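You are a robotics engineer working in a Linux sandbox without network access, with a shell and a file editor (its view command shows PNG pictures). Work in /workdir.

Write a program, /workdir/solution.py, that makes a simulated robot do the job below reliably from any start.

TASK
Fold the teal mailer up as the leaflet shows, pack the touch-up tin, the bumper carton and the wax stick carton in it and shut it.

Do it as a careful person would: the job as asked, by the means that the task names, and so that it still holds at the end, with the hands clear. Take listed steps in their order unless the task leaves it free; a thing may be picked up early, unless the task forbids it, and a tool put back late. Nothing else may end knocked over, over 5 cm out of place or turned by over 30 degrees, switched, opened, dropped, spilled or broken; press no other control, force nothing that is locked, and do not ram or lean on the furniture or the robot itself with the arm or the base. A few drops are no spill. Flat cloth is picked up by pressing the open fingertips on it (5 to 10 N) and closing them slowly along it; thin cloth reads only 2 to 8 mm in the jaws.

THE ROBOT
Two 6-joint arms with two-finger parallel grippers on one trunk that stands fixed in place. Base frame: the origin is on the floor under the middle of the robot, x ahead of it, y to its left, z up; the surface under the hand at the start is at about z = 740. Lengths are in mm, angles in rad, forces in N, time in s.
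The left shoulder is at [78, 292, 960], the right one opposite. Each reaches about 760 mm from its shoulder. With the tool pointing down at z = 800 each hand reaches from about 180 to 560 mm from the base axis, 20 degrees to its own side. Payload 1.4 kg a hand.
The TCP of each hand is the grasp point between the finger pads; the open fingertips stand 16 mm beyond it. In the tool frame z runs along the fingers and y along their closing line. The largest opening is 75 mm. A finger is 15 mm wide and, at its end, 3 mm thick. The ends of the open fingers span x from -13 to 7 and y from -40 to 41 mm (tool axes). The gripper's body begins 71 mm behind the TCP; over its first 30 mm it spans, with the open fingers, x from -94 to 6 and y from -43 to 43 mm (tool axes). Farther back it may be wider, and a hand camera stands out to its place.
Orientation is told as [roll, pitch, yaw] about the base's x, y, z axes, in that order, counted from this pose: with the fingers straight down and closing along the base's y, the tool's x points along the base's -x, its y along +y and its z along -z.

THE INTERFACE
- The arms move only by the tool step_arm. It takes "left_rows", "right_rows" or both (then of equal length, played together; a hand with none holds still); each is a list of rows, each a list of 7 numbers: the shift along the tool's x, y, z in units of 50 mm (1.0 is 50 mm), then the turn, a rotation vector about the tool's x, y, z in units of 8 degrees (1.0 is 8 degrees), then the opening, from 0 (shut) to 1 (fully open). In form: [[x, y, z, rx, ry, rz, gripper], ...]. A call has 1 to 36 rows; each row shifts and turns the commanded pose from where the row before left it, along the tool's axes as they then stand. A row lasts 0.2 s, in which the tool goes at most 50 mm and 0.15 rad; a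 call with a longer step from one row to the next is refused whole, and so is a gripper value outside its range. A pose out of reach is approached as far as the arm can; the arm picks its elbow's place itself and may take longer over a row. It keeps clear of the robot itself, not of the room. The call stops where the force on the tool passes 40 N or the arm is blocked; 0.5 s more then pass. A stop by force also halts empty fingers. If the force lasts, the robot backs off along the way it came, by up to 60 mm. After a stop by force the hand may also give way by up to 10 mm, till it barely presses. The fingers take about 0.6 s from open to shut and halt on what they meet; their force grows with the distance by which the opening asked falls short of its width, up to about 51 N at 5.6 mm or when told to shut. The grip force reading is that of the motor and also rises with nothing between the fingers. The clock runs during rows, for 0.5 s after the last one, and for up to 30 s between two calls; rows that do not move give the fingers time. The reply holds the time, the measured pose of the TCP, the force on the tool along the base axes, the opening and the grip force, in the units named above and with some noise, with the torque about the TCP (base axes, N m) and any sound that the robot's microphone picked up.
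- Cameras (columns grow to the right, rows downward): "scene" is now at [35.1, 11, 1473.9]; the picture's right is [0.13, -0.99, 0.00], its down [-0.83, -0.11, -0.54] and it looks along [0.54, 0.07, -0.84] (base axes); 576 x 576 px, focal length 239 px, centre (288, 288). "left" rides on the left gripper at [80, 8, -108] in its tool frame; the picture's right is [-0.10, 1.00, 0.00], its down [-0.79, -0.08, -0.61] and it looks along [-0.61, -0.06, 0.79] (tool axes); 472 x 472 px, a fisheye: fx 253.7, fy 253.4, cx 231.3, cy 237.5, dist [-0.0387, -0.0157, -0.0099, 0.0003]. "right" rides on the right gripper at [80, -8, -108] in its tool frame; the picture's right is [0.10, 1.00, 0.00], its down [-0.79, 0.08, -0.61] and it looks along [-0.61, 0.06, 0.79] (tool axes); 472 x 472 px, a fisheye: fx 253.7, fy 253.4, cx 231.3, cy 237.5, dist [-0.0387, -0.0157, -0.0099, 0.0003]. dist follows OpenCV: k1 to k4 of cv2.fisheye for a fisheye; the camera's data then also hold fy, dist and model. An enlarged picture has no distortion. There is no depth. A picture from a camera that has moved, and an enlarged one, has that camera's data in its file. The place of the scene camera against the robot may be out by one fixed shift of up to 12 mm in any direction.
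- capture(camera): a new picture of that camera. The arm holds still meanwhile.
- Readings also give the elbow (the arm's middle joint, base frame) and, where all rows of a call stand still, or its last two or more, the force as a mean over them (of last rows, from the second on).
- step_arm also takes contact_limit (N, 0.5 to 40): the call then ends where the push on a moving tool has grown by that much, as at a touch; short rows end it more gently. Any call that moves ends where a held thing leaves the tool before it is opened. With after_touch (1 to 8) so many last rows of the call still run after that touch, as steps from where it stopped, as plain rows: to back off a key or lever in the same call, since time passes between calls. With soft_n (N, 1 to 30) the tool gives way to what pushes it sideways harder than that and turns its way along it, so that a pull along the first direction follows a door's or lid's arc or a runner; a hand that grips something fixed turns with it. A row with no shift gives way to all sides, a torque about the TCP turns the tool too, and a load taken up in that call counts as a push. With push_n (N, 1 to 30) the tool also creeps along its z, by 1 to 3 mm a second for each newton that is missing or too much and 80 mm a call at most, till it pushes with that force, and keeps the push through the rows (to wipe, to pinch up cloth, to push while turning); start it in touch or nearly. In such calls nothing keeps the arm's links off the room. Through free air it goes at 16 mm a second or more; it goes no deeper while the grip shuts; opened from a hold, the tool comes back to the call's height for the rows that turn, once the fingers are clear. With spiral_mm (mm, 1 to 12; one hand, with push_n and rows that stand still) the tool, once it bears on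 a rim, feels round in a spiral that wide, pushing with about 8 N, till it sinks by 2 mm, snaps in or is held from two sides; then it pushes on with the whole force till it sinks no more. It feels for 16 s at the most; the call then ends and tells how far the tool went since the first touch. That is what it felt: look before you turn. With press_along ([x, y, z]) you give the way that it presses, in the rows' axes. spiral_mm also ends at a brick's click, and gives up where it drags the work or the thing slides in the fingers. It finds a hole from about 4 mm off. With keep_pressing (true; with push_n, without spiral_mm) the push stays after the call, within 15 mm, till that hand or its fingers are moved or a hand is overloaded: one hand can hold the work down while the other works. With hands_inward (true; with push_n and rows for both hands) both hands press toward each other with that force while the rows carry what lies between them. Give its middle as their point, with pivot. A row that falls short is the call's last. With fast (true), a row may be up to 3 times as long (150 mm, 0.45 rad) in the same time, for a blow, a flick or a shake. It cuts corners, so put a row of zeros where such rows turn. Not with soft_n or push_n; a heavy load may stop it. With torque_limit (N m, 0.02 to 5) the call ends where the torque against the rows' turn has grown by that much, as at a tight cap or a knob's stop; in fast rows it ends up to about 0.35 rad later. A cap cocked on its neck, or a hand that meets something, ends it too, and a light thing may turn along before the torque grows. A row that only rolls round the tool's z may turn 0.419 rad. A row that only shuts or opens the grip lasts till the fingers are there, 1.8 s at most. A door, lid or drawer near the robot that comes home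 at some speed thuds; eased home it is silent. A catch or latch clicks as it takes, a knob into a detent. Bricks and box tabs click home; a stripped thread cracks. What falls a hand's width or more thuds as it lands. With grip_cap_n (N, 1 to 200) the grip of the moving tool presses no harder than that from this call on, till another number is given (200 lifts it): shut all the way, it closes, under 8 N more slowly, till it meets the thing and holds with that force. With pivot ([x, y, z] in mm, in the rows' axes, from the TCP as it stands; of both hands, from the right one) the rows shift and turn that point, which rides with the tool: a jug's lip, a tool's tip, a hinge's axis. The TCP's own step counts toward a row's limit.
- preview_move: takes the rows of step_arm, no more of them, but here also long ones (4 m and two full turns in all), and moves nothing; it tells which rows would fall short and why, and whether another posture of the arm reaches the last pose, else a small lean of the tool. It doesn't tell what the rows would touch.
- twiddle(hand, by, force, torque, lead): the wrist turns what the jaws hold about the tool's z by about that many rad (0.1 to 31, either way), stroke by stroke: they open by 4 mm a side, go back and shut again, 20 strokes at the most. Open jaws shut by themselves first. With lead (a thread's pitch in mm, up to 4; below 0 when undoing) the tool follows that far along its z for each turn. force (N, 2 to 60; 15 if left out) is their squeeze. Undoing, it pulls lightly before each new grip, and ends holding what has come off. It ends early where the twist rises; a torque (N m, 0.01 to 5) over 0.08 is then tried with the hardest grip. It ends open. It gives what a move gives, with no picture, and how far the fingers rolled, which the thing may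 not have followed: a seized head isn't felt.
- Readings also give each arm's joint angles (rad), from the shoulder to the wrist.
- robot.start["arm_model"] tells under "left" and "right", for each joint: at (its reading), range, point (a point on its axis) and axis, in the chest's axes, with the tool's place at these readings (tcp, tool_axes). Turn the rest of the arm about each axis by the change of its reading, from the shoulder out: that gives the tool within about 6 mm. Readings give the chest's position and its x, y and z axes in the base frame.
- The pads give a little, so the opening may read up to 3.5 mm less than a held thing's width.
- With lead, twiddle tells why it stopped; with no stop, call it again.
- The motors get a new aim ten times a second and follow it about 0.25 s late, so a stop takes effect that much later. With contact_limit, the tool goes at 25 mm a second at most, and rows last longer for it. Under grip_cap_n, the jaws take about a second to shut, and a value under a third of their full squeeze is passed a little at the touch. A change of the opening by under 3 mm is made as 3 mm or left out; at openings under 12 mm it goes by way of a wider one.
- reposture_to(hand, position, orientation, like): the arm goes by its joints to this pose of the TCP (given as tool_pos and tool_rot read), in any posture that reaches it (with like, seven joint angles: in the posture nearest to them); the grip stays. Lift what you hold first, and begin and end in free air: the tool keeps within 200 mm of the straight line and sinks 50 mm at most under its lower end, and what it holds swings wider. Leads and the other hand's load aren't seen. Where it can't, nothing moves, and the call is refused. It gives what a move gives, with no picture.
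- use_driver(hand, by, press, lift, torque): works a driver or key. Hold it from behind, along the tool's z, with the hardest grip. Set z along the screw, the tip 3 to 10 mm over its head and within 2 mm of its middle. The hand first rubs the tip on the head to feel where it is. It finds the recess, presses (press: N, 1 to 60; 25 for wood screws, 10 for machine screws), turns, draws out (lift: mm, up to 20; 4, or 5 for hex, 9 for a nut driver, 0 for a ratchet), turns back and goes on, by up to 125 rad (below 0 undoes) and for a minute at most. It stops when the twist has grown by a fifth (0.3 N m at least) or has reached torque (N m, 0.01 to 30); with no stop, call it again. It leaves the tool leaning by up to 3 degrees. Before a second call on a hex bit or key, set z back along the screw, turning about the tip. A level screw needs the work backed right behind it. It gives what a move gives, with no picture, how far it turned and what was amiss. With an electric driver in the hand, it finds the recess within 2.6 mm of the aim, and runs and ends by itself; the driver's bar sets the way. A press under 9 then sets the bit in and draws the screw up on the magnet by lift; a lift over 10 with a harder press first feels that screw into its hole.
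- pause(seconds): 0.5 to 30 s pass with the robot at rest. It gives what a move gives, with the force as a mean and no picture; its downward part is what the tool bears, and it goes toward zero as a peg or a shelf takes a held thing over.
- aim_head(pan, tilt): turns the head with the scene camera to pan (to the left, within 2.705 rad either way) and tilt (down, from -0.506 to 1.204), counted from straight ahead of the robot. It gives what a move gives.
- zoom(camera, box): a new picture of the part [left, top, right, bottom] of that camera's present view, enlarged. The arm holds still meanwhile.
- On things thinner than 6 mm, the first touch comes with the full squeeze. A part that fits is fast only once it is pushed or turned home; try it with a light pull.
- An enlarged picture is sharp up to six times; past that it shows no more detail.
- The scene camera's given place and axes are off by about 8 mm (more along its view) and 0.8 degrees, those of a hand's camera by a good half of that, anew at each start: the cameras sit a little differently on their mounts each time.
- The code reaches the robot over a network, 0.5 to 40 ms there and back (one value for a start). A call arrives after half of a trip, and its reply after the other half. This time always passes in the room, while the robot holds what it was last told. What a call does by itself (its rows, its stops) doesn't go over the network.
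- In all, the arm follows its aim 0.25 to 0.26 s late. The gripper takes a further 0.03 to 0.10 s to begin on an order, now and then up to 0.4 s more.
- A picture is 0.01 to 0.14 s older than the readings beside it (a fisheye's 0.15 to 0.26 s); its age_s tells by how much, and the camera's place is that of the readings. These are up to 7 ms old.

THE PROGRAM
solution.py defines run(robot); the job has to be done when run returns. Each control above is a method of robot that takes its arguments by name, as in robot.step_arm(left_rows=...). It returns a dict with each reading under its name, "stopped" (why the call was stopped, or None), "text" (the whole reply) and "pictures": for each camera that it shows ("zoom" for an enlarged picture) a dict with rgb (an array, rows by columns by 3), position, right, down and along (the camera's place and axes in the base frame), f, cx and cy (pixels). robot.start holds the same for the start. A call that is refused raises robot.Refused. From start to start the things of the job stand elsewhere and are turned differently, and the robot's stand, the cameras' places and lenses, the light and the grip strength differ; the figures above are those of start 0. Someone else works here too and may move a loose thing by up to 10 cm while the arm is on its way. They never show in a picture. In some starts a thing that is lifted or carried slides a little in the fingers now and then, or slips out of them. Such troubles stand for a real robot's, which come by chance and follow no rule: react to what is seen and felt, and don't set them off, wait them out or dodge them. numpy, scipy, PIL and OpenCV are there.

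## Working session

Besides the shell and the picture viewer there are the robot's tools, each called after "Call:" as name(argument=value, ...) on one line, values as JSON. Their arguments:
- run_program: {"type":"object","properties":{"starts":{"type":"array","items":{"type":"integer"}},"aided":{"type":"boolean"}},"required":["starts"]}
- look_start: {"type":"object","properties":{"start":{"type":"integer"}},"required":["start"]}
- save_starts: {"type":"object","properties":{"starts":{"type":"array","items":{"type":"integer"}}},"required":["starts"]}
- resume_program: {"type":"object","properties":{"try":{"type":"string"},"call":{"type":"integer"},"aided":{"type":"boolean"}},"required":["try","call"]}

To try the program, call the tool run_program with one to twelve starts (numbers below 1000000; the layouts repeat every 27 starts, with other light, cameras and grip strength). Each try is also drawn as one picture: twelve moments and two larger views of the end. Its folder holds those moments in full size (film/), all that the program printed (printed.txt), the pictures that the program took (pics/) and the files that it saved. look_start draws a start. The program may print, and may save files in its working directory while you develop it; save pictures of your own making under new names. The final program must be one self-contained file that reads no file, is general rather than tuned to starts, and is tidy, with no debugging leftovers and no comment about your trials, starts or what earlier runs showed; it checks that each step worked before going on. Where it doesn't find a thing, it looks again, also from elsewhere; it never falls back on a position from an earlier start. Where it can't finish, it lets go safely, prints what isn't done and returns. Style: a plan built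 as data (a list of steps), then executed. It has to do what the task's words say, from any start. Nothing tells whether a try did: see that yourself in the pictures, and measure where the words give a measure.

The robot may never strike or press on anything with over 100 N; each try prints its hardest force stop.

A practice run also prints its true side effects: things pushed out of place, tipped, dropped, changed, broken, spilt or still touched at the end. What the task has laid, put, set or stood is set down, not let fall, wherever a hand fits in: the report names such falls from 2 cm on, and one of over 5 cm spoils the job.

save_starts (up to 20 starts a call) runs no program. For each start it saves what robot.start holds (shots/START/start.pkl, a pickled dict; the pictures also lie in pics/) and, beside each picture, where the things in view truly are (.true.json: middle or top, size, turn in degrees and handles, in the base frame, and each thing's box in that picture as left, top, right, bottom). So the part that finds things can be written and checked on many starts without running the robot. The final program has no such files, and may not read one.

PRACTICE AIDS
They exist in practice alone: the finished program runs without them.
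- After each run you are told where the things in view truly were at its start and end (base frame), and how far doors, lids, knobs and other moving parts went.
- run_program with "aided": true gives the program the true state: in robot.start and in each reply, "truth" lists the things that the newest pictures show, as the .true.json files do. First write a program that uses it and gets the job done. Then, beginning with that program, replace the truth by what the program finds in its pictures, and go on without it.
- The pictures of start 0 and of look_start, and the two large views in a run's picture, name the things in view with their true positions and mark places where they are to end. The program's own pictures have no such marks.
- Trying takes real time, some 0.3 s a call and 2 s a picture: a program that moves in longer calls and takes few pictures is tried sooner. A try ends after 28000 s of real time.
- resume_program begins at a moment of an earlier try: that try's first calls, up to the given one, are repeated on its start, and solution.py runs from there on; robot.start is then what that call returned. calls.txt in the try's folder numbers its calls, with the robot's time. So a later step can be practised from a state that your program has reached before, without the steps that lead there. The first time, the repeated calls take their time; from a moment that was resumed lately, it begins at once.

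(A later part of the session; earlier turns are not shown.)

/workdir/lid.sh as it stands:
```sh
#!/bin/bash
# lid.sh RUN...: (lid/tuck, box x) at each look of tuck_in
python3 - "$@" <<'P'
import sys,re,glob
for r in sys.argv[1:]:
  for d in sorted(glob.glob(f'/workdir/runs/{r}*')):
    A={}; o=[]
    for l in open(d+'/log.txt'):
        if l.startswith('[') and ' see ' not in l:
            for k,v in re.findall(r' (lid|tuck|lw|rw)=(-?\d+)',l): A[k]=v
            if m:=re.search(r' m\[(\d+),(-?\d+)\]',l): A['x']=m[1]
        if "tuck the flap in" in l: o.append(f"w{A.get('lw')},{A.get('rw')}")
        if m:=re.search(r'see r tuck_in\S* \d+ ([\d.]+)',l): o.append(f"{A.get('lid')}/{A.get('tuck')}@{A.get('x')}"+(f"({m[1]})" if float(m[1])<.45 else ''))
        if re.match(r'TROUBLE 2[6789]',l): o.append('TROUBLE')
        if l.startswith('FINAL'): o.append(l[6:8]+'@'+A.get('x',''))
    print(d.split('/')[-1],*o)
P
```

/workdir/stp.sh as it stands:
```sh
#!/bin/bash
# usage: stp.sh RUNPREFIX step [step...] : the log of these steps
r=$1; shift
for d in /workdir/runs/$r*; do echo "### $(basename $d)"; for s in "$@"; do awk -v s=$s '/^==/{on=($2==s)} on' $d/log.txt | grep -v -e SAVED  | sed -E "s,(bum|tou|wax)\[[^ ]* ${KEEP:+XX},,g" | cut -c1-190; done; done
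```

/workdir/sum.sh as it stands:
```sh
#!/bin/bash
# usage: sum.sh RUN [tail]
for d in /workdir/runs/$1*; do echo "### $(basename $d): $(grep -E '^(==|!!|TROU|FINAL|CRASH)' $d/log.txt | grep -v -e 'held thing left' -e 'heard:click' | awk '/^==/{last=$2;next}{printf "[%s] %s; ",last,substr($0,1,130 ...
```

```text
truly, at the end (base frame, mm): teal mailer middle [423.0, -5.0, 741.0], turned -93.0 degrees; touch-up tin middle [427.0, 47.0, 754.0], turned -9.0 degrees; teal mailer inside top [427.0, -5.0, 743.0], turned -93.0 degrees; bumper carton middle [418.0, -15.0, 753.0], turned -2.0 degrees; wax stick carton middle [418.0, -69.0, 752.0], turned 177.0 degrees; teal mailer right wall top middle [417.0, -105.0, 811.0], turned to 80.7 degrees (shut 90.0, open 0.0); teal mailer right front ear middle [385.0, -103.0, 775.0], turned to 89.5 degrees (shut 90.0, open 0.0); teal mailer right outer wall middle [417.0, -108.0, 776.0], turned to 89.7 degrees (shut 90.0, open 0.0); teal mailer left front ear middle [397.0, 97.0, 775.0], turned to 89.5 degrees (shut 90.0, open 0.0); teal mailer left wall top middle [428.0, 95.0, 811.0], turned to 80.7 degrees (shut 90.0, open 0.0); teal mailer right inner wall middle [417.0, -101.0, 778.0], turned to 98.6 degrees (shut 90.0, open 0.0); teal mailer right lid wing middle [419.0, -94.0, 783.0], turned to 96.5 degrees (shut 90.0, open 0.0); teal mailer left outer wall middle [428.0, 98.0, 776.0], turned to 89.7 degrees (shut 90.0, open 0.0); teal mailer left inner wall middle [428.0, 91.0, 778.0], turned to 98.6 degrees (shut 90.0, open 0.0); teal mailer left lid wing middle [429.0, 85.0, 783.0], turned to 93.7 degrees (shut 90.0, open 0.0)
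truly, parts that move: teal mailer left front ear turns from 90 (shut) to 0 (open) degrees: -0 at the start, -77.2 to 161.1 on the way, 89.5 at the end; teal mailer left wall top turns from 90 (shut) to 0 (open) degrees: 0 at the start, -0.9 to 98.8 on the way, 80.7 at the end; teal mailer left outer wall turns from 90 (shut) to 0 (open) degrees: -0 at the start, -3.3 to 90.4 on the way, 89.7 at the end; teal mailer left inner wall turns from 90 (shut) to 0 (open) degrees: 0 at the start, 0 to 110 on the way, 98.6 at the end; teal mailer front wall turns from 90 (shut) to 0 (open) degrees: 0 at the start, 0 to 162.4 on the way, 89.4 at the end; teal mailer left back ear turns from 90 (shut) to 0 (open) degrees: 0 at the start, -77.2 to 154.1 on the way, 89.5 at the end; teal mailer back wall turns from 90 (shut) to 0 (open) degrees: -0 at the start, -0 to 162.1 on the way, 90.9 at the end; teal mailer left lid wing turns from 90 (shut) to 0 (open) degrees: 0 at the start, -0.1 to 165.5 on the way, 93.7 at the end

start 104: the program ran to its end; ended at 1041 s after 593 calls; force stops 0; side effects: none; picture: runs/138_start104/film.png
truly, at the start (base frame, mm): teal mailer middle [365.0, 33.0, 741.0], turned -60.0 degrees; touch-up tin middle [550.0, 309.0, 751.0], turned -63.0 degrees; teal mailer inside top [369.0, 35.0, 743.0], turned -60.0 degrees; bumper carton middle [332.0, -443.0, 750.0], turned 75.0 degrees; wax stick carton middle [463.0, -291.0, 749.0], turned -8.0 degrees; teal mailer right front ear middle [349.0, -120.0, 741.0], turned to -0.0 degrees (shut 90.0, open 0.0); teal mailer left front ear middle [225.0, 98.0, 741.0], turned to -0.0 degrees (shut 90.0, open 0.0); teal mailer front wall middle [286.0, -11.0, 741.0],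 turned to 0.0 degrees (shut 90.0, open 0.0); teal mailer left outer wall middle [297.0, 154.0, 741.0], turned to -0.0 degrees (shut 90.0, open 0.0); teal mailer left wall top middle [278.0, 186.0, 741.0], turned to 0.0 degrees (shut 90.0, open 0.0); teal mailer right inner wall middle [470.0, -152.0, 741.0], turned to 0.0 degrees (shut 90.0, open 0.0); teal mailer right wall top middle [452.0, -119.0, 741.0], turned to 0.0 degrees (shut 90.0, open 0.0); teal mailer right outer wall middle [433.0, -87.0, 741.0], turned to -0.0 degrees (shut 90.0, open 0.0); teal mailer left inner wall middle [260.0, 219.0, 741.0], turned to 0.0 degrees (shut 90.0, open 0.0); teal mailer left back ear middle [381.0, 187.0, 741.0], turned to 0.0 degrees (shut 90.0, open 0.0); teal mailer back wall middle [444.0, 78.0, 741.0], turned to -0.0 degrees (shut 90.0, open 0.0)
truly, at the end (base frame, mm): teal mailer middle [389.0, -2.0, 741.0], turned -91.0 degrees; touch-up tin middle [387.0, 54.0, 754.0], turned -65.0 degrees; teal mailer inside top [393.0, -2.0, 743.0], turned -91.0 degrees; bumper carton middle [389.0, -14.0, 753.0], turned 179.0 degrees; wax stick carton middle [388.0, -71.0, 752.0], turned 0.0 degrees; teal mailer left wall top middle [392.0, 98.0, 811.0], turned to 80.9 degrees (shut 90.0, open 0.0); teal mailer left front ear middle [360.0, 99.0, 775.0], turned to 89.5 degrees (shut 90.0, open 0.0); teal mailer right wall top middle [387.0, -102.0, 811.0], turned to 80.9 degrees (shut 90.0, open 0.0); teal mailer right front ear middle [355.0, -101.0, 775.0], turned to 89.5 degrees (shut 90.0, open 0.0); teal mailer left outer wall middle [392.0, 101.0, 776.0], turned to 89.7 degrees (shut 90.0, open 0.0); teal mailer right outer wall middle [387.0, -105.0, 776.0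], turned to 89.7 degrees (shut 90.0, open 0.0); teal mailer left inner wall middle [392.0, 94.0, 778.0], turned to 98.5 degrees (shut 90.0, open 0.0); teal mailer right inner wall middle [387.0, -98.0, 778.0], turned to 98.4 degrees (shut 90.0, open 0.0); teal mailer left lid wing middle [393.0, 89.0, 783.0], turned to 92.5 degrees (shut 90.0, open 0.0); teal mailer right lid wing middle [389.0, -93.0, 783.0], turned to 93.3 degrees (shut 90.0, open 0.0)
truly, parts that move: teal mailer right front ear turns from 90 (shut) to 0 (open) degrees: -0 at the start, -77.8 to 160.5 on the way, 89.5 at the end; teal mailer left front ear turns from 90 (shut) to 0 (open) degrees: -0 at the start, -77.8 to 161.9 on the way, 89.5 at the end; teal mailer front wall turns from 90 (shut) to 0 (open) degrees: 0 at the start, 0 to 162.6 on the way, 89.4 at the end; teal mailer left outer wall turns from 90 (shut) to 0 (open) degrees: -0 at the start, -3.7 to 90.4 on the way, 89.7 at the end; teal mailer left wall top turns from 90 (shut) to 0 (open) degrees: 0 at the start, -0.8 to 99.6 on the way, 80.9 at the end; teal mailer right inner wall turns from 90 (shut) to 0 (open) degrees: 0 at the start, 0 to 109.7 on the way, 98.4 at the end; teal mailer right wall top turns from 90 (shut) to 0 (open) degrees: 0 at the start, -0.4 to 99.4 on the way, 80.9 at the end; teal mailer right outer wall turns from 90 (shut) to 0 (open) degrees: -0 at the start, -0.1 to 90.4 on the way, 89.7 at the end

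start 105: the program ran to its end; ended at 1061 s after 620 calls; force stops 0; side effects: none; picture: runs/138_start105/film.png
truly, at the start (base frame, mm): teal mailer middle [254.0, 54.0, 741.0], turned -100.0 degrees; touch-up tin middle [521.0, 254.0, 751.0], turned 54.0 degrees; teal mailer inside top [258.0, 54.0, 743.0], turned -100.0 degrees; bumper carton middle [402.0, -210.0, 750.0], turned 1.0 degrees; wax stick carton middle [487.0, -387.0, 749.0], turned -123.0 degrees; teal mailer left back ear middle [365.0, 161.0, 741.0], turned to 0.0 degrees (shut 90.0, open 0.0); teal mailer left outer wall middle [279.0, 190.0, 741.0], turned to -0.0 degrees (shut 90.0, open 0.0); teal mailer back wall middle [344.0, 38.0, 741.0], turned to -0.0 degrees (shut 90.0, open 0.0); teal mailer left wall top middle [286.0, 227.0, 741.0], turned to 0.0 degrees (shut 90.0, open 0.0); teal mailer left lid wing middle [453.0, 137.0, 741.0], turned to 0.0 degrees (shut 90.0, open 0.0); teal mailer left inner wall middle [293.0, 264.0, 741.0], turned to 0.0 degrees (shut 90.0, open 0.0); teal mailer left front ear middle [189.0, 194.0, 741.0], turned to -0.0 degrees (shut 90.0, open 0.0); teal mailer lid middle [432.0, 22.0, 741.0], turned to -0.0 degrees (shut 90.0, open 0.0); teal mailer front wall middle [165.0, 71.0, 741.0], turned to -0.0 degrees (shut 90.0, open 0.0); teal mailer right inner wall middle [215.0, -155.0, 741.0], turned to 0.0 degrees (shut 90.0, open 0.0); teal mailer right back ear middle [320.0, -85.0, 741.0], turned to 0.0 degrees (shut 90.0, open 0.0)
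truly, at the end (base frame, mm): teal mailer middle [406.0, -4.0, 741.0], turned -89.0 degrees; touch-up tin middle [406.0, 51.0, 754.0], turned 60.0 degrees; teal mailer inside top [410.0, -4.0, 743.0], turned -89.0 degrees; bumper carton middle [409.0, -10.0, 753.0], turned 1.0 degrees; wax stick carton middle [411.0, -69.0, 752.0], turned -178.0 degrees; teal mailer right wall top middle [407.0, -104.0, 811.0], turned to 80.4 degrees (shut 90.0, open 0.0); teal mailer right front ear middle [375.0, -105.0, 775.0], turned to 89.5 degrees (shut 90.0, open 0.0); teal mailer left wall top middle [404.0, 96.0, 811.0], turned to 80.7 degrees (shut 90.0, open 0.0); teal mailer left front ear middle [373.0, 96.0, 775.0], turned to 89.5 degrees (shut 90.0, open 0.0); teal mailer right outer wall middle [407.0, -108.0, 776.0], turned to 89.7 degrees (shut 90.0, open 0.0); teal mailer left outer wall middle [404.0, 99.0, 776.0], turned to 89.7 degrees (shut 90.0, open 0.0); teal mailer right inner wall middle [407.0, -101.0, 778.0], turned to 99.0 degrees (shut 90.0, open 0.0); teal mailer left inner wall middle [404.0, 92.0, 778.0], turned to 98.6 degrees (shut 90.0, open 0.0); teal mailer right lid wing middle [408.0, -93.0, 783.0], turned to 97.2 degrees (shut 90.0, open 0.0); teal mailer left lid wing middle [406.0, 85.0, 783.0], turned to 96.6 degrees (shut 90.0, open 0.0)
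truly, parts that move: teal mailer left back ear turns from 90 (shut) to 0 (open) degrees: 0 at the start, -75.3 to 152.7 on the way, 89.5 at the end; teal mailer left outer wall turns from 90 (shut) to 0 (open) degrees: -0 at the start, -3 to 90.4 on the way, 89.7 at the end; teal mailer back wall turns from 90 (shut) to 0 (open) degrees: -0 at the start, -0 to 161.5 on the way, 90.9 at the end; teal mailer left wall top turns from 90 (shut) to 0 (open) degrees: 0 at the start, -0.9 to 99.1 on the way, 80.7 at the end; teal mailer left lid wing turns from 90 (shut) to 0 (open) degrees: 0 at the start, -0.1 to 168.4 on the way, 96.6 at the end; teal mailer left inner wall turns from 90 (shut) to 0 (open) degrees: 0 at the start, 0 to 112.6 on the way, 98.6 at the end; teal mailer left front ear turns from 90 (shut) to 0 (open) degrees: -0 at the start, -76.7 to 156.5 on the way, 89.5 at the end; teal mailer lid turns from 90 (shut) to 0 (open) degrees: -0 at the start, -5.8 to 91.5 on the way, 91.5 at the end

start 106: the program ran to its end; ended at 1011 s after 572 calls; force stops 0; side effects: none; picture: runs/138_start106/film.png
truly, at the start (base frame, mm): teal mailer middle [361.0, -50.0, 742.0], turned -59.0 degrees; touch-up tin middle [373.0, 447.0, 751.0], turned 52.0 degrees; teal mailer inside top [365.0, -48.0, 743.0], turned -59.0 degrees; bumper carton middle [599.0, -245.0, 750.0], turned 46.0 degrees; wax stick carton middle [435.0, -354.0, 749.0], turned 150.0 degrees; teal mailer right front ear middle [349.0, -204.0, 742.0], turned to -0.0 degrees (shut 90.0, open 0.0); teal mailer left outer wall middle [290.0, 68.0, 742.0], turned to 0.0 degrees (shut 90.0, open 0.0); teal mailer left wall top middle [271.0, 100.0, 742.0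], turned to -0.0 degrees (shut 90.0, open 0.0); teal mailer left back ear middle [374.0, 103.0, 742.0], turned to 0.0 degrees (shut 90.0, open 0.0); teal mailer right outer wall middle [433.0, -169.0, 742.0], turned to -0.0 degrees (shut 90.0, open 0.0); teal mailer left inner wall middle [251.0, 132.0, 742.0], turned to -0.0 degrees (shut 90.0, open 0.0); teal mailer right wall top middle [452.0, -201.0, 742.0], turned to 0.0 degrees (shut 90.0, open 0.0); teal mailer front wall middle [284.0, -97.0, 741.0], turned to 0.0 degrees (shut 90.0, open 0.0); teal mailer right inner wall middle [472.0, -233.0, 741.0], turned to 0.0 degrees (shut 90.0, open 0.0); teal mailer left front ear middle [220.0, 10.0, 741.0], turned to 0.0 degrees (shut 90.0, open 0.0); teal mailer left lid wing middle [455.0, 143.0, 742.0], turned to 0.0 degrees (shut 90.0, open 0.0)
truly, at the end (base frame, mm): teal mailer middle [408.0, -8.0, 741.0], turned -92.0 degrees; touch-up tin middle [407.0, 47.0, 754.0], turned 24.0 degrees; teal mailer inside top [412.0, -8.0, 743.0], turned -92.0 degrees; bumper carton middle [407.0, -14.0, 753.0], turned -1.0 degrees; wax stick carton middle [407.0, -71.0, 752.0], turned 178.0 degrees; teal mailer right wall top middle [406.0, -108.0, 811.0], turned to 80.7 degrees (shut 90.0, open 0.0); teal mailer right front ear middle [374.0, -108.0, 775.0], turned to 89.5 degrees (shut 90.0, open 0.0); teal mailer right outer wall middle [405.0, -112.0, 776.0], turned to 89.7 degrees (shut 90.0, open 0.0); teal mailer left wall top middle [411.0, 92.0, 811.0], turned to 81.1 degrees (shut 90.0, open 0.0); teal mailer left front ear middle [379.0, 93.0, 775.0], turned to 89.5 degrees (shut 90.0, open 0.0); teal mailer right inner wall middle [406.0, -105.0, 778.0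], turned to 98.6 degrees (shut 90.0, open 0.0); teal mailer right lid wing middle [408.0, -98.0, 783.0], turned to 96.1 degrees (shut 90.0, open 0.0); teal mailer left outer wall middle [411.0, 95.0, 776.0], turned to 89.7 degrees (shut 90.0, open 0.0); teal mailer left inner wall middle [411.0, 88.0, 778.0], turned to 98.2 degrees (shut 90.0, open 0.0); teal mailer left lid wing middle [413.0, 81.0, 783.0], turned to 95.6 degrees (shut 90.0, open 0.0)
truly, parts that move: teal mailer right front ear turns from 90 (shut) to 0 (open) degrees: -0 at the start, -76.5 to 155.6 on the way, 89.5 at the end; teal mailer left outer wall turns from 90 (shut) to 0 (open) degrees: 0 at the start, -2.5 to 90.4 on the way, 89.7 at the end; teal mailer left wall top turns from 90 (shut) to 0 (open) degrees: -0 at the start, -0.7 to 99.1 on the way, 81.1 at the end; teal mailer left back ear turns from 90 (shut) to 0 (open) degrees: 0 at the start, -74.8 to 149.9 on the way, 89.5 at the end; teal mailer right outer wall turns from 90 (shut) to 0 (open) degrees: -0 at the start, -0.1 to 90.4 on the way, 89.7 at the end; teal mailer left inner wall turns from 90 (shut) to 0 (open) degrees: -0 at the start, -0 to 104.8 on the way, 98.2 at the end; teal mailer right wall top turns from 90 (shut) to 0 (open) degrees: 0 at the start, -0.1 to 99.4 on the way, 80.7 at the end; teal mailer front wall turns from 90 (shut) to 0 (open) degrees: 0 at the start, 0 to 162.2 on the way, 89.3 at the end
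```

```bash
cd /workdir && ./sum.sh 138; ./lid.sh 138
```

```text
### 138_start100: [29] TROUBLE 29 it does not look right; [29] FINAL ok lid~89 lt=81 lw=93 lid=92 rt=80 rw=95 tuck=88; last: 29
### 138_start101: [29] FINAL ok lid~89 lt=81 lw=96 lid=92 rt=81 rw=97 tuck=88; last: 29
### 138_start102: [1] !! 59 stopped in row 5 (right hand): FORCE (the readings are from after the stop); [1] TROUBLE 1 a hand was held up; [29] FINAL ok lid~89 lt=80 lw=97 lid=92 rt=81 rw=95 tuck=88; last: 29
### 138_start103: [29] FINAL ok lid~89 lt=81 lw=94 lid=92 rt=81 rw=96 tuck=88; last: 29
### 138_start104: [29] FINAL ok lid~88 lt=81 lw=92 lid=92 rt=81 rw=93 tuck=88; last: 29
### 138_start105: [29] FINAL ok lid~89 lt=81 lw=97 lid=92 rt=80 rw=97 tuck=88; last: 29
### 138_start106: [29] FINAL ok lid~88 lt=81 lw=96 lid=92 rt=81 rw=96 tuck=88; last: 29
### 138_start95: [22] TROUBLE 22 the tin is not in the fingers; [29] FINAL ok lid~90 lt=81 lw=92 lid=92 rt=80 rw=95 tuck=88; last: 29
### 138_start96: [29] FINAL ok lid~89 lt=82 lw=96 lid=92 rt=81 rw=94 tuck=88; last: 29
### 138_start97: [29] FINAL ok lid~88 lt=81 lw=96 lid=92 rt=81 rw=97 tuck=88; last: 29
### 138_start98: [28] TROUBLE 28 the card does not give way; [28] TROUBLE 28 the card does not give way; [28] TROUBLE 28 the card does not give way; [29] TROUBLE 29 it does not look right; [29] FINAL ok lid~88 lt=94 lw=132 lid=89 rt=81 rw=95 tuck=90; last: 29
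### 138_start99: [29] FINAL ok lid~89 lt=81 lw=94 lid=92 rt=81 rw=94 tuck=88; last: 29
138_start100 w94,96 3/86@414 7/110@414 14/121@414 18/124@403 22/124@392 27/123@382 34/121@373 42/121@364 56/113@363(0.32) 67/106@366 TROUBLE ok@362
138_start101 w96,97 2/85@423 6/108@423 19/115@423 33/115@423 49/115@424(0.42) 65/106@432 ok@427
138_start102 w97,96 3/85@408 8/108@408 20/115@408 32/115@408 46/115@408 63/107@413 ok@406
138_start103 w94,97 3/84@424 9/110@424 18/115@424 30/115@424 42/115@424(0.44) 55/112@424 69/105@429 ok@423
138_start104 w93,93 2/87@405 8/110@405 16/119@405 27/119@401 36/117@396 47/115@394 62/106@398 ok@389
138_start105 w97,97 2/84@406 7/110@406 18/114@406 31/114@406 44/114@406 62/107@411 ok@406
138_start106 w96,96 3/85@410 8/110@410 19/114@410 32/114@411 44/114@411 63/107@417 ok@408
138_start95 w92,95 3/83@414 8/106@414 15/122@414 17/126@404 17/127@387 20/126@374 22/126@361 22/126@346 23/125@335 26/124@323 32/122@313 44/116@313 60/111@313 68/105@316 ok@310
138_start96 w97,94 2/88@408 5/113@408 17/114@408 29/114@408 44/114@408 58/111@411 69/105@417 ok@411
138_start97 w97,97 2/91@416 1/106@415 12/114@415 25/114@415 37/114@415 52/112@416(0.33) 67/106@420 ok@415
138_start98 w93,95 3/84@404 8/108@404 17/121@404 21/123@393 31/118@390 42/118@383 TROUBLE w93,95 20/88@387 24/112@387 44/115@387 TROUBLE w93,95 24/86@389 31/112@389 39/115@389 43/115@389 TROUBLE w93,95 25/93@390 31/112@390 42/115@390 45/115@390 47/115@390 72/104@390 72/103@390 TROUBLE ok@389
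138_start99 w95,94 3/88@400 6/114@400 14/118@400 21/119@394 31/117@394 44/115@393 61/110@395 68/105@398 ok@391
```

```bash
cd /workdir && ./stp.sh 138_start98 16 17 20 25 28 | cut -c1-260 | head -150; ./tops.sh 138
```

```text
### 138_start98
== 16 push the left wing out of the way
== 17 roll the left side wall and latch it
[290] turn_side:34  | l [254,-11,24] e[-1,-3,0] g0
[294] turn_side:35  | l [256,-8,8] e[2,0,0] g0
[295] turn_side:36 li=34 lo=6 lt=10 | l [189,-9,10] e[0,-1,0] g0
[296] turn_side:42 li=32 lo=11 | l [186,-9,23] e[-2,-1,3] g0
[297] turn_side:42 li=24 lo=24 lt=6 | l [181,-9,39] e[-2,-1,1] g0
[298] turn_side:42 lo=39 | l [168,-9,57] e[-2,-1,1] g0
[299] turn_side:42 lo=53 | l [153,-10,71] e[-1,-2,-1] g0
[300] turn_side:42 lo=67 | l [135,-7,82] e[-1,1,0] g6
[301] turn_side:42 lbe=88 lo=77 | l [121,-7,86] e[0,1,0] g16
[302] turn_side:42 lbe=89 lo=88 | l [104,-10,86] e[-1,-2,-1] g26
[303] turn_side:42 li=35 lo=90 lt=27 | l [91,-10,85] e[-1,-2,0] g32
[304] turn_side:42 lbe=91 li=38 lt=32 | l [88,-8,84] e[-1,0,2] g32
[305] turn_side:42 lt=50 | l [85,-8,78] e[-1,0,-1] g32
[306] turn_side:42 lt=66 | l [84,-8,72] e[0,0,-3] g32
[307] turn_side:42 lbe=90 li=37 lt=74 | l [81,-9,69] e[-1,-1,-2] g32
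[308] turn_side:42 lt=83 | l [81,-8,65] e[-1,0,-2] g32
[309] turn_side:42 li=39 lo=88 lt=94 | l [82,-9,59] e[0,-1,-3] g26
[310] turn_side:42 lfe=90 li=42 lo=90 lt=99 | l [80,-8,54] e[0,0,-3] g25
[311] turn_side:42 li=44 | l [74,-6,46] e[0,2,0] g31
[312] turn_side:42 li=45 | l [67,-5,36] e[0,3,-1] g39
[313] turn_side:42 li=47 | l [66,-5,33] e[1,3,-1] g39
[314] turn_side:42 li=56 | l [75,-6,25] e[1,2,-3] g32
[315] turn_side:42 li=69 lt=93 | l [82,-6,25] e[1,2,0] g25
[316] roll_side:10 back=87 li=108 lt=72 | l [101,-8,29] e[1,0,-1] g9
[317] roll_side:12 li=100 lt=79 | l [103,-11,28] e[3,-3,-2] g14
!! 318  heard:click, click
[318] roll_side:13 lt=80 | l [101,-11,28] e[1,-3,-2] g9
[319] roll_side:15  | l [101,-12,27] e[1,-4,1] g9
[320] roll_side:19  | l [101,-11,28] e[1,-3,1] g9
[321] roll_side:20 li=99 | l [101,-12,28] e[1,-4,1] g16
[322] roll_side:25  | l [97,-13,28] e[-2,-5,0] g24
[323] roll_side:26  | l [97,-48,101] e[-2,0,1] g24
== 20 roll the right side wall and latch it
[352] turn_side:34  | r [255,-9,23] e[-1,-1,-1] g0
[355] turn_side:35  | r [255,-8,8] e[-1,0,1] g0
[356] turn_side:36 ri=32 ro=5 rt=14 | r [191,-8,10] e[2,0,-1] g0
[357] turn_side:42 ri=28 ro=12 rt=12 | r [187,-5,23] e[-1,3,3] g0
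[358] turn_side:42 ri=19 ro=26 rt=7 | r [181,-7,39] e[-1,1,1] g0
[359] turn_side:42 ro=42 | r [168,-10,56] e[-3,-2,0] g0
[360] turn_side:42 ro=56 | r [152,-11,71] e[-2,-3,-1] g0
[361] turn_side:42 ro=69 | r [136,-10,80] e[-1,-2,-1] g6
[362] turn_side:42 ro=79 | r [121,-9,84] e[1,-1,-3] g16
[363] turn_side:42 ro=90 | r [104,-5,87] e[-1,3,0] g26
[364] turn_side:42 ri=32 rt=28 | r [93,-7,83] e[1,1,-2] g32
[365] turn_side:42 rfe=93 rt=37 | r [89,-5,83] e[0,3,1] g32
[366] turn_side:42 rt=48 | r [86,-6,79] e[0,2,0] g32
[367] turn_side:42 rt=63 | r [84,-6,74] e[0,2,-1] g32
[368] turn_side:42 rt=74 | r [81,-7,70] e[-1,1,-2] g32
[369] turn_side:42 rt=87 | r [81,-9,64] e[-1,-1,-3] g30
[370] turn_side:42 rfe=92 ri=30 rt=98 | r [83,-10,58] e[1,-2,-5] g28
[371] turn_side:42 ri=43 | r [81,-11,51] e[1,-3,-5] g26
[372] turn_side:42  | r [76,-10,46] e[3,-2,-1] g29
[373] turn_side:42 ri=42 | r [68,-8,37] e[1,0,0] g39
[374] turn_side:42 ri=43 | r [67,-8,35] e[2,0,1] g39
[375] turn_side:42 ri=56 | r [77,-7,28] e[3,1,0] g30
!! 376 stopped in row 1 (right hand): the held thing left the tool
[377] turn_side:42 rbe=90 rfe=91 ri=74 rt=90 | r [83,-7,26] e[1,1,1] g23
[378] roll_side:10 rfe=90 ri=110 rt=70 | r [102,-6,29] e[2,2,-1] g9
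[379] roll_side:12 ri=109 | r [103,-9,28] e[3,-1,-2] g14
[380] roll_side:13 ri=111 | r [103,-9,28] e[3,-1,-2] g9
[381] roll_side:15  | r [103,-10,26] e[3,-2,0] g9
[382] roll_side:15 ri=110 | r [103,-11,25] e[3,-3,3] g9
!! 383  heard:click, click
[383] roll_side:15 ri=100 rt=80 | r [103,-11,22] e[3,-3,3] g9
[384] roll_side:19  | r [103,-9,26] e[3,-1,4] g9
[385] roll_side:20 ri=99 | r [103,-9,26] e[3,-1,4] g16
[386] roll_side:25  | r [97,-10,28] e[-2,-2,0] g24
[387] roll_side:26  | r [98,-47,101] e[-1,1,1] g24
== 25 fold the left wing in
[470] change_hold:6  | l [228,-31,187] e[-2,-1,-3] g62 | r [231,-30,188] e[1,0,-2] g37
[471] take:1  | r [150,-72,168] e[0,-2,-2] g50
[472] see r take:2 311 0.85  [ 1.  -1.4  0.8]
[476] take:3  | r [48,63,199] e[-2,1,3] g14
[477] take:4 m[403,5]-90 tuck=1 | r [48,61,199] e[-2,-1,4] g2
[478] take:7  | r [49,61,198] e[-1,-1,2] g2
[479] fold_flap:12 | l [183,75,154] e[-2,-4,-6] g0
[480] see l fold_flap:13 246 0.81  [-1.7  2.5  1.5]
[481] fold_flap:15  | l [138,74,128] e[-1,-3,-2] g0
[482] fold_flap:18 back=90 lw=52 tuck=-0 | l [121,26,130] e[-2,-6,-2] g0
[483] fold_flap:18 lw=95 | l [91,16,131] e[-4,-5,-1] g0
[484] fold_flap:18 lw=162 | l [51,38,132] e[0,-1,0] g0
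[486] fold_flap:21 lw=93 | l [135,-31,171] e[-1,-3,0] g0
[487] see l fold_flap:23 334 0.71  [-0.8 -2.4  0.2]
== 28 tuck the flap in
[521] see r tuck_in:13 121 0.75  [-2.1  2.4  0.7] back:89/90 lid:0/2 tuck:84/85
[522] tuck_in:26 tuck=89 | r [1,14,183] e[1,3,1] g56
[523] tuck_in:26 lid=7 tuck=97 | r [-1,2,172] e[-1,-7,-3] g53
[524] tuck_in:26  | r [-1,3,171] e[-1,-6,2] g53
[525] tuck_in:26 lid=8 tuck=106 | r [-1,2,165] e[-1,-8,1] g49
[526] tuck_in:26 tuck=108 | r [-1,1,164] e[-1,-7,1] g49
[527] see r tuck_in:13 157 0.72  [3.7 1.5 0.4] back:89/91 lid:9/8 tuck:107/108
[528] tuck_in:26 back=91 lid=11 tuck=116 | r [3,-7,151] e[3,-2,-1] g48
[529] tuck_in:26 lid=14 | r [3,-12,147] e[3,-2,-1] g48
[530] tuck_in:26 tuck=120 | r [2,-12,143] e[2,3,0] g48
[531] tuck_in:26 lid=17 tuck=121 | r [2,-15,138] e[2,4,0] g48
[532] see r tuck_in:13 177 0.89  [ 1.1  0.9 -0.2] back:89/91 lid:17/17 tuck:120/121
[533] tuck_in:26 lid=13 m[399,11]-90 | r [-1,-14,141] e[-1,4,-3] g48
[534] tuck_in:26 lid=17 m[393,12]-90 | r [-3,-26,139] e[-3,-3,0] g48
[535] tuck_in:26 lid=19 | r [-3,-28,134] e[-3,-2,1] g48
[536] tuck_in:26 lid=21 tuck=123 | r [-3,-30,130] e[-3,1,3] g48
[537] see r tuck_in:13 183 0.87  [ 5.2  9.  -0.5] back:89/91 lid:22/21 tuck:120/123
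[538] tuck_in:26 lid=17 m[393,13]-90 tuck=119 | r [3,-18,135] e[3,6,-4] g51
[539] tuck_in:26 lid=24 m[390,13]-90 tuck=117 | r [1,-30,131] e[1,-1,-2] g51
[540] tuck_in:26 lid=28 tuck=118 | r [1,-33,126] e[1,-1,-2] g48
[541] tuck_in:26 lid=31 | r [1,-36,120] e[1,0,-1] g48
[542] see r tuck_in:13 177 0.63  [ 1.4  4.4 -0.3] back:89/91 lid:33/31 tuck:117/118
[543] tuck_in:26 m[386,15]-89 | r [0,-35,119] e[0,1,-2] g48
[544] tuck_in:26 lid=35 m[383,18]-88 | r [-1,-41,114] e[-1,-2,-1] g48
[545] tuck_in:26 lid=38 | r [-1,-43,109] e[-1,-1,0] g48
[546] tuck_in:26 lid=42 | r [-1,-46,102] e[-1,-2,1] g48
[547] see r tuck_in:13 116 0.55  [ 2.8  2.6 -0.2] back:89/91 lid:46/42 tuck:107/118
[548] tuck_in:26 lid=30 m[386,18]-89 tuck=123 | r [-2,-25,118] e[-2,17,12] g48
TROUBLE 28 the card does not give way
RECOVER
[549] withdraw:6 m[387,18]-89 | l [234,369,186] e[1,-6,-3] g44
[550] withdraw:8 m[387,18]-90 | l [289,372,283] e[1,-4,0] g44
[551] withdraw:6 lid=22 tuck=73 | r [-12,384,135] e[0,2,2] g75
[552] withdraw:8 lid=20 m[387,17]-90 | r [46,325,208] e[1,-3,-1] g75
[553] let_go:16  | l [432,207,211] e[2,-3,1] g44
[555] let_go:16  | r [431,207,209] e[1,-3,-1] g75
[557] survey:2  | l [431,208,211] e[1,-2,1] g44 | r [430,208,209] e[0,-2,-1] g75
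[560] locate_mailer:12  | l [211,318,179] e[0,1,-1] g75 | r [188,317,179] e[-1,1,-1] g75
[562] see l locate_mailer:17 164 0.84  [-2.3  2.8  0.5] tuck:125/73
[562] see r locate_mailer:17 202 0.85  [-3.3 -6.3  0.9] tuck:128/73
rescan lid:22>25/20 tuck:128>128/73
[564] see l locate_mailer:17 161 0.81  [-0.5  1.2  0.8] tuck:128/73
[564] see r locate_mailer:17 203 0.85  [-0.8 -1.   0.6] tuck:128/73
[565] change_hold:6  | l [231,-31,189] e[1,-1,-1] g75 | r [233,-28,189] e[3,2,-1] g75
[566] look_at_lid:2  | r [174,-46,150] e[-1,-1,0] g50
rescan
[568] see r look_at_lid:6 286 0.76  [ 1.3 -0.1 -0.1] back:89/91 lid:22/20 tuck:72/73
recovered
== 28 tuck the flap in
[569] change_hold:6  | l [230,-32,189] e[0,-2,-1] g75 | r [229,-26,189] e[-1,4,-1] g50
[570] take:2  | l [167,-9,126] e[-1,-1,-1] g61
[571] see l take:3 151 0.71  [2.2 1.  0.4]
[572] take:4  | l [116,-9,85] e[0,-1,-3] g61
[573] see l take:5 117 0.75  [-0.3  1.1  0.5]
[576] take:6  | l [102,-10,79] e[0,-2,0] g61
[577] take:10 li=85 lt=95 lw=103 | l [96,-8,72] e[-1,0,-2] g61 off9
[578] level:8 lw=104 | l [97,-7,72] e[0,1,-2] g61 off-6
[579] straddle:3  | r [-1,-30,211] e[-1,-1,-1] g65 off-9
[580] see r straddle:4 106 0.71  [ 1.6 -1.7  0.8] lt:81/95 li:99/85 back:89/91 lw:92/104 lid:20/20 tuck:72/73
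[583] straddle:6  | r [0,-29,176] e[0,-2,-1] g60 off-6
[584] straddle:7 lw=105 tuck=77 | r [2,-27,171] e[2,-1,-3] g56 off1
[585] straddle:8 tuck=88 | r [4,-22,163] e[4,4,-8] g56 off1
[586] see r tuck_in:13 121 0.66  [-1.  -2.9  0.8] lt:81/95 li:99/85 back:89/90 lw:92/105 lid:20/19 tuck:87/88
```

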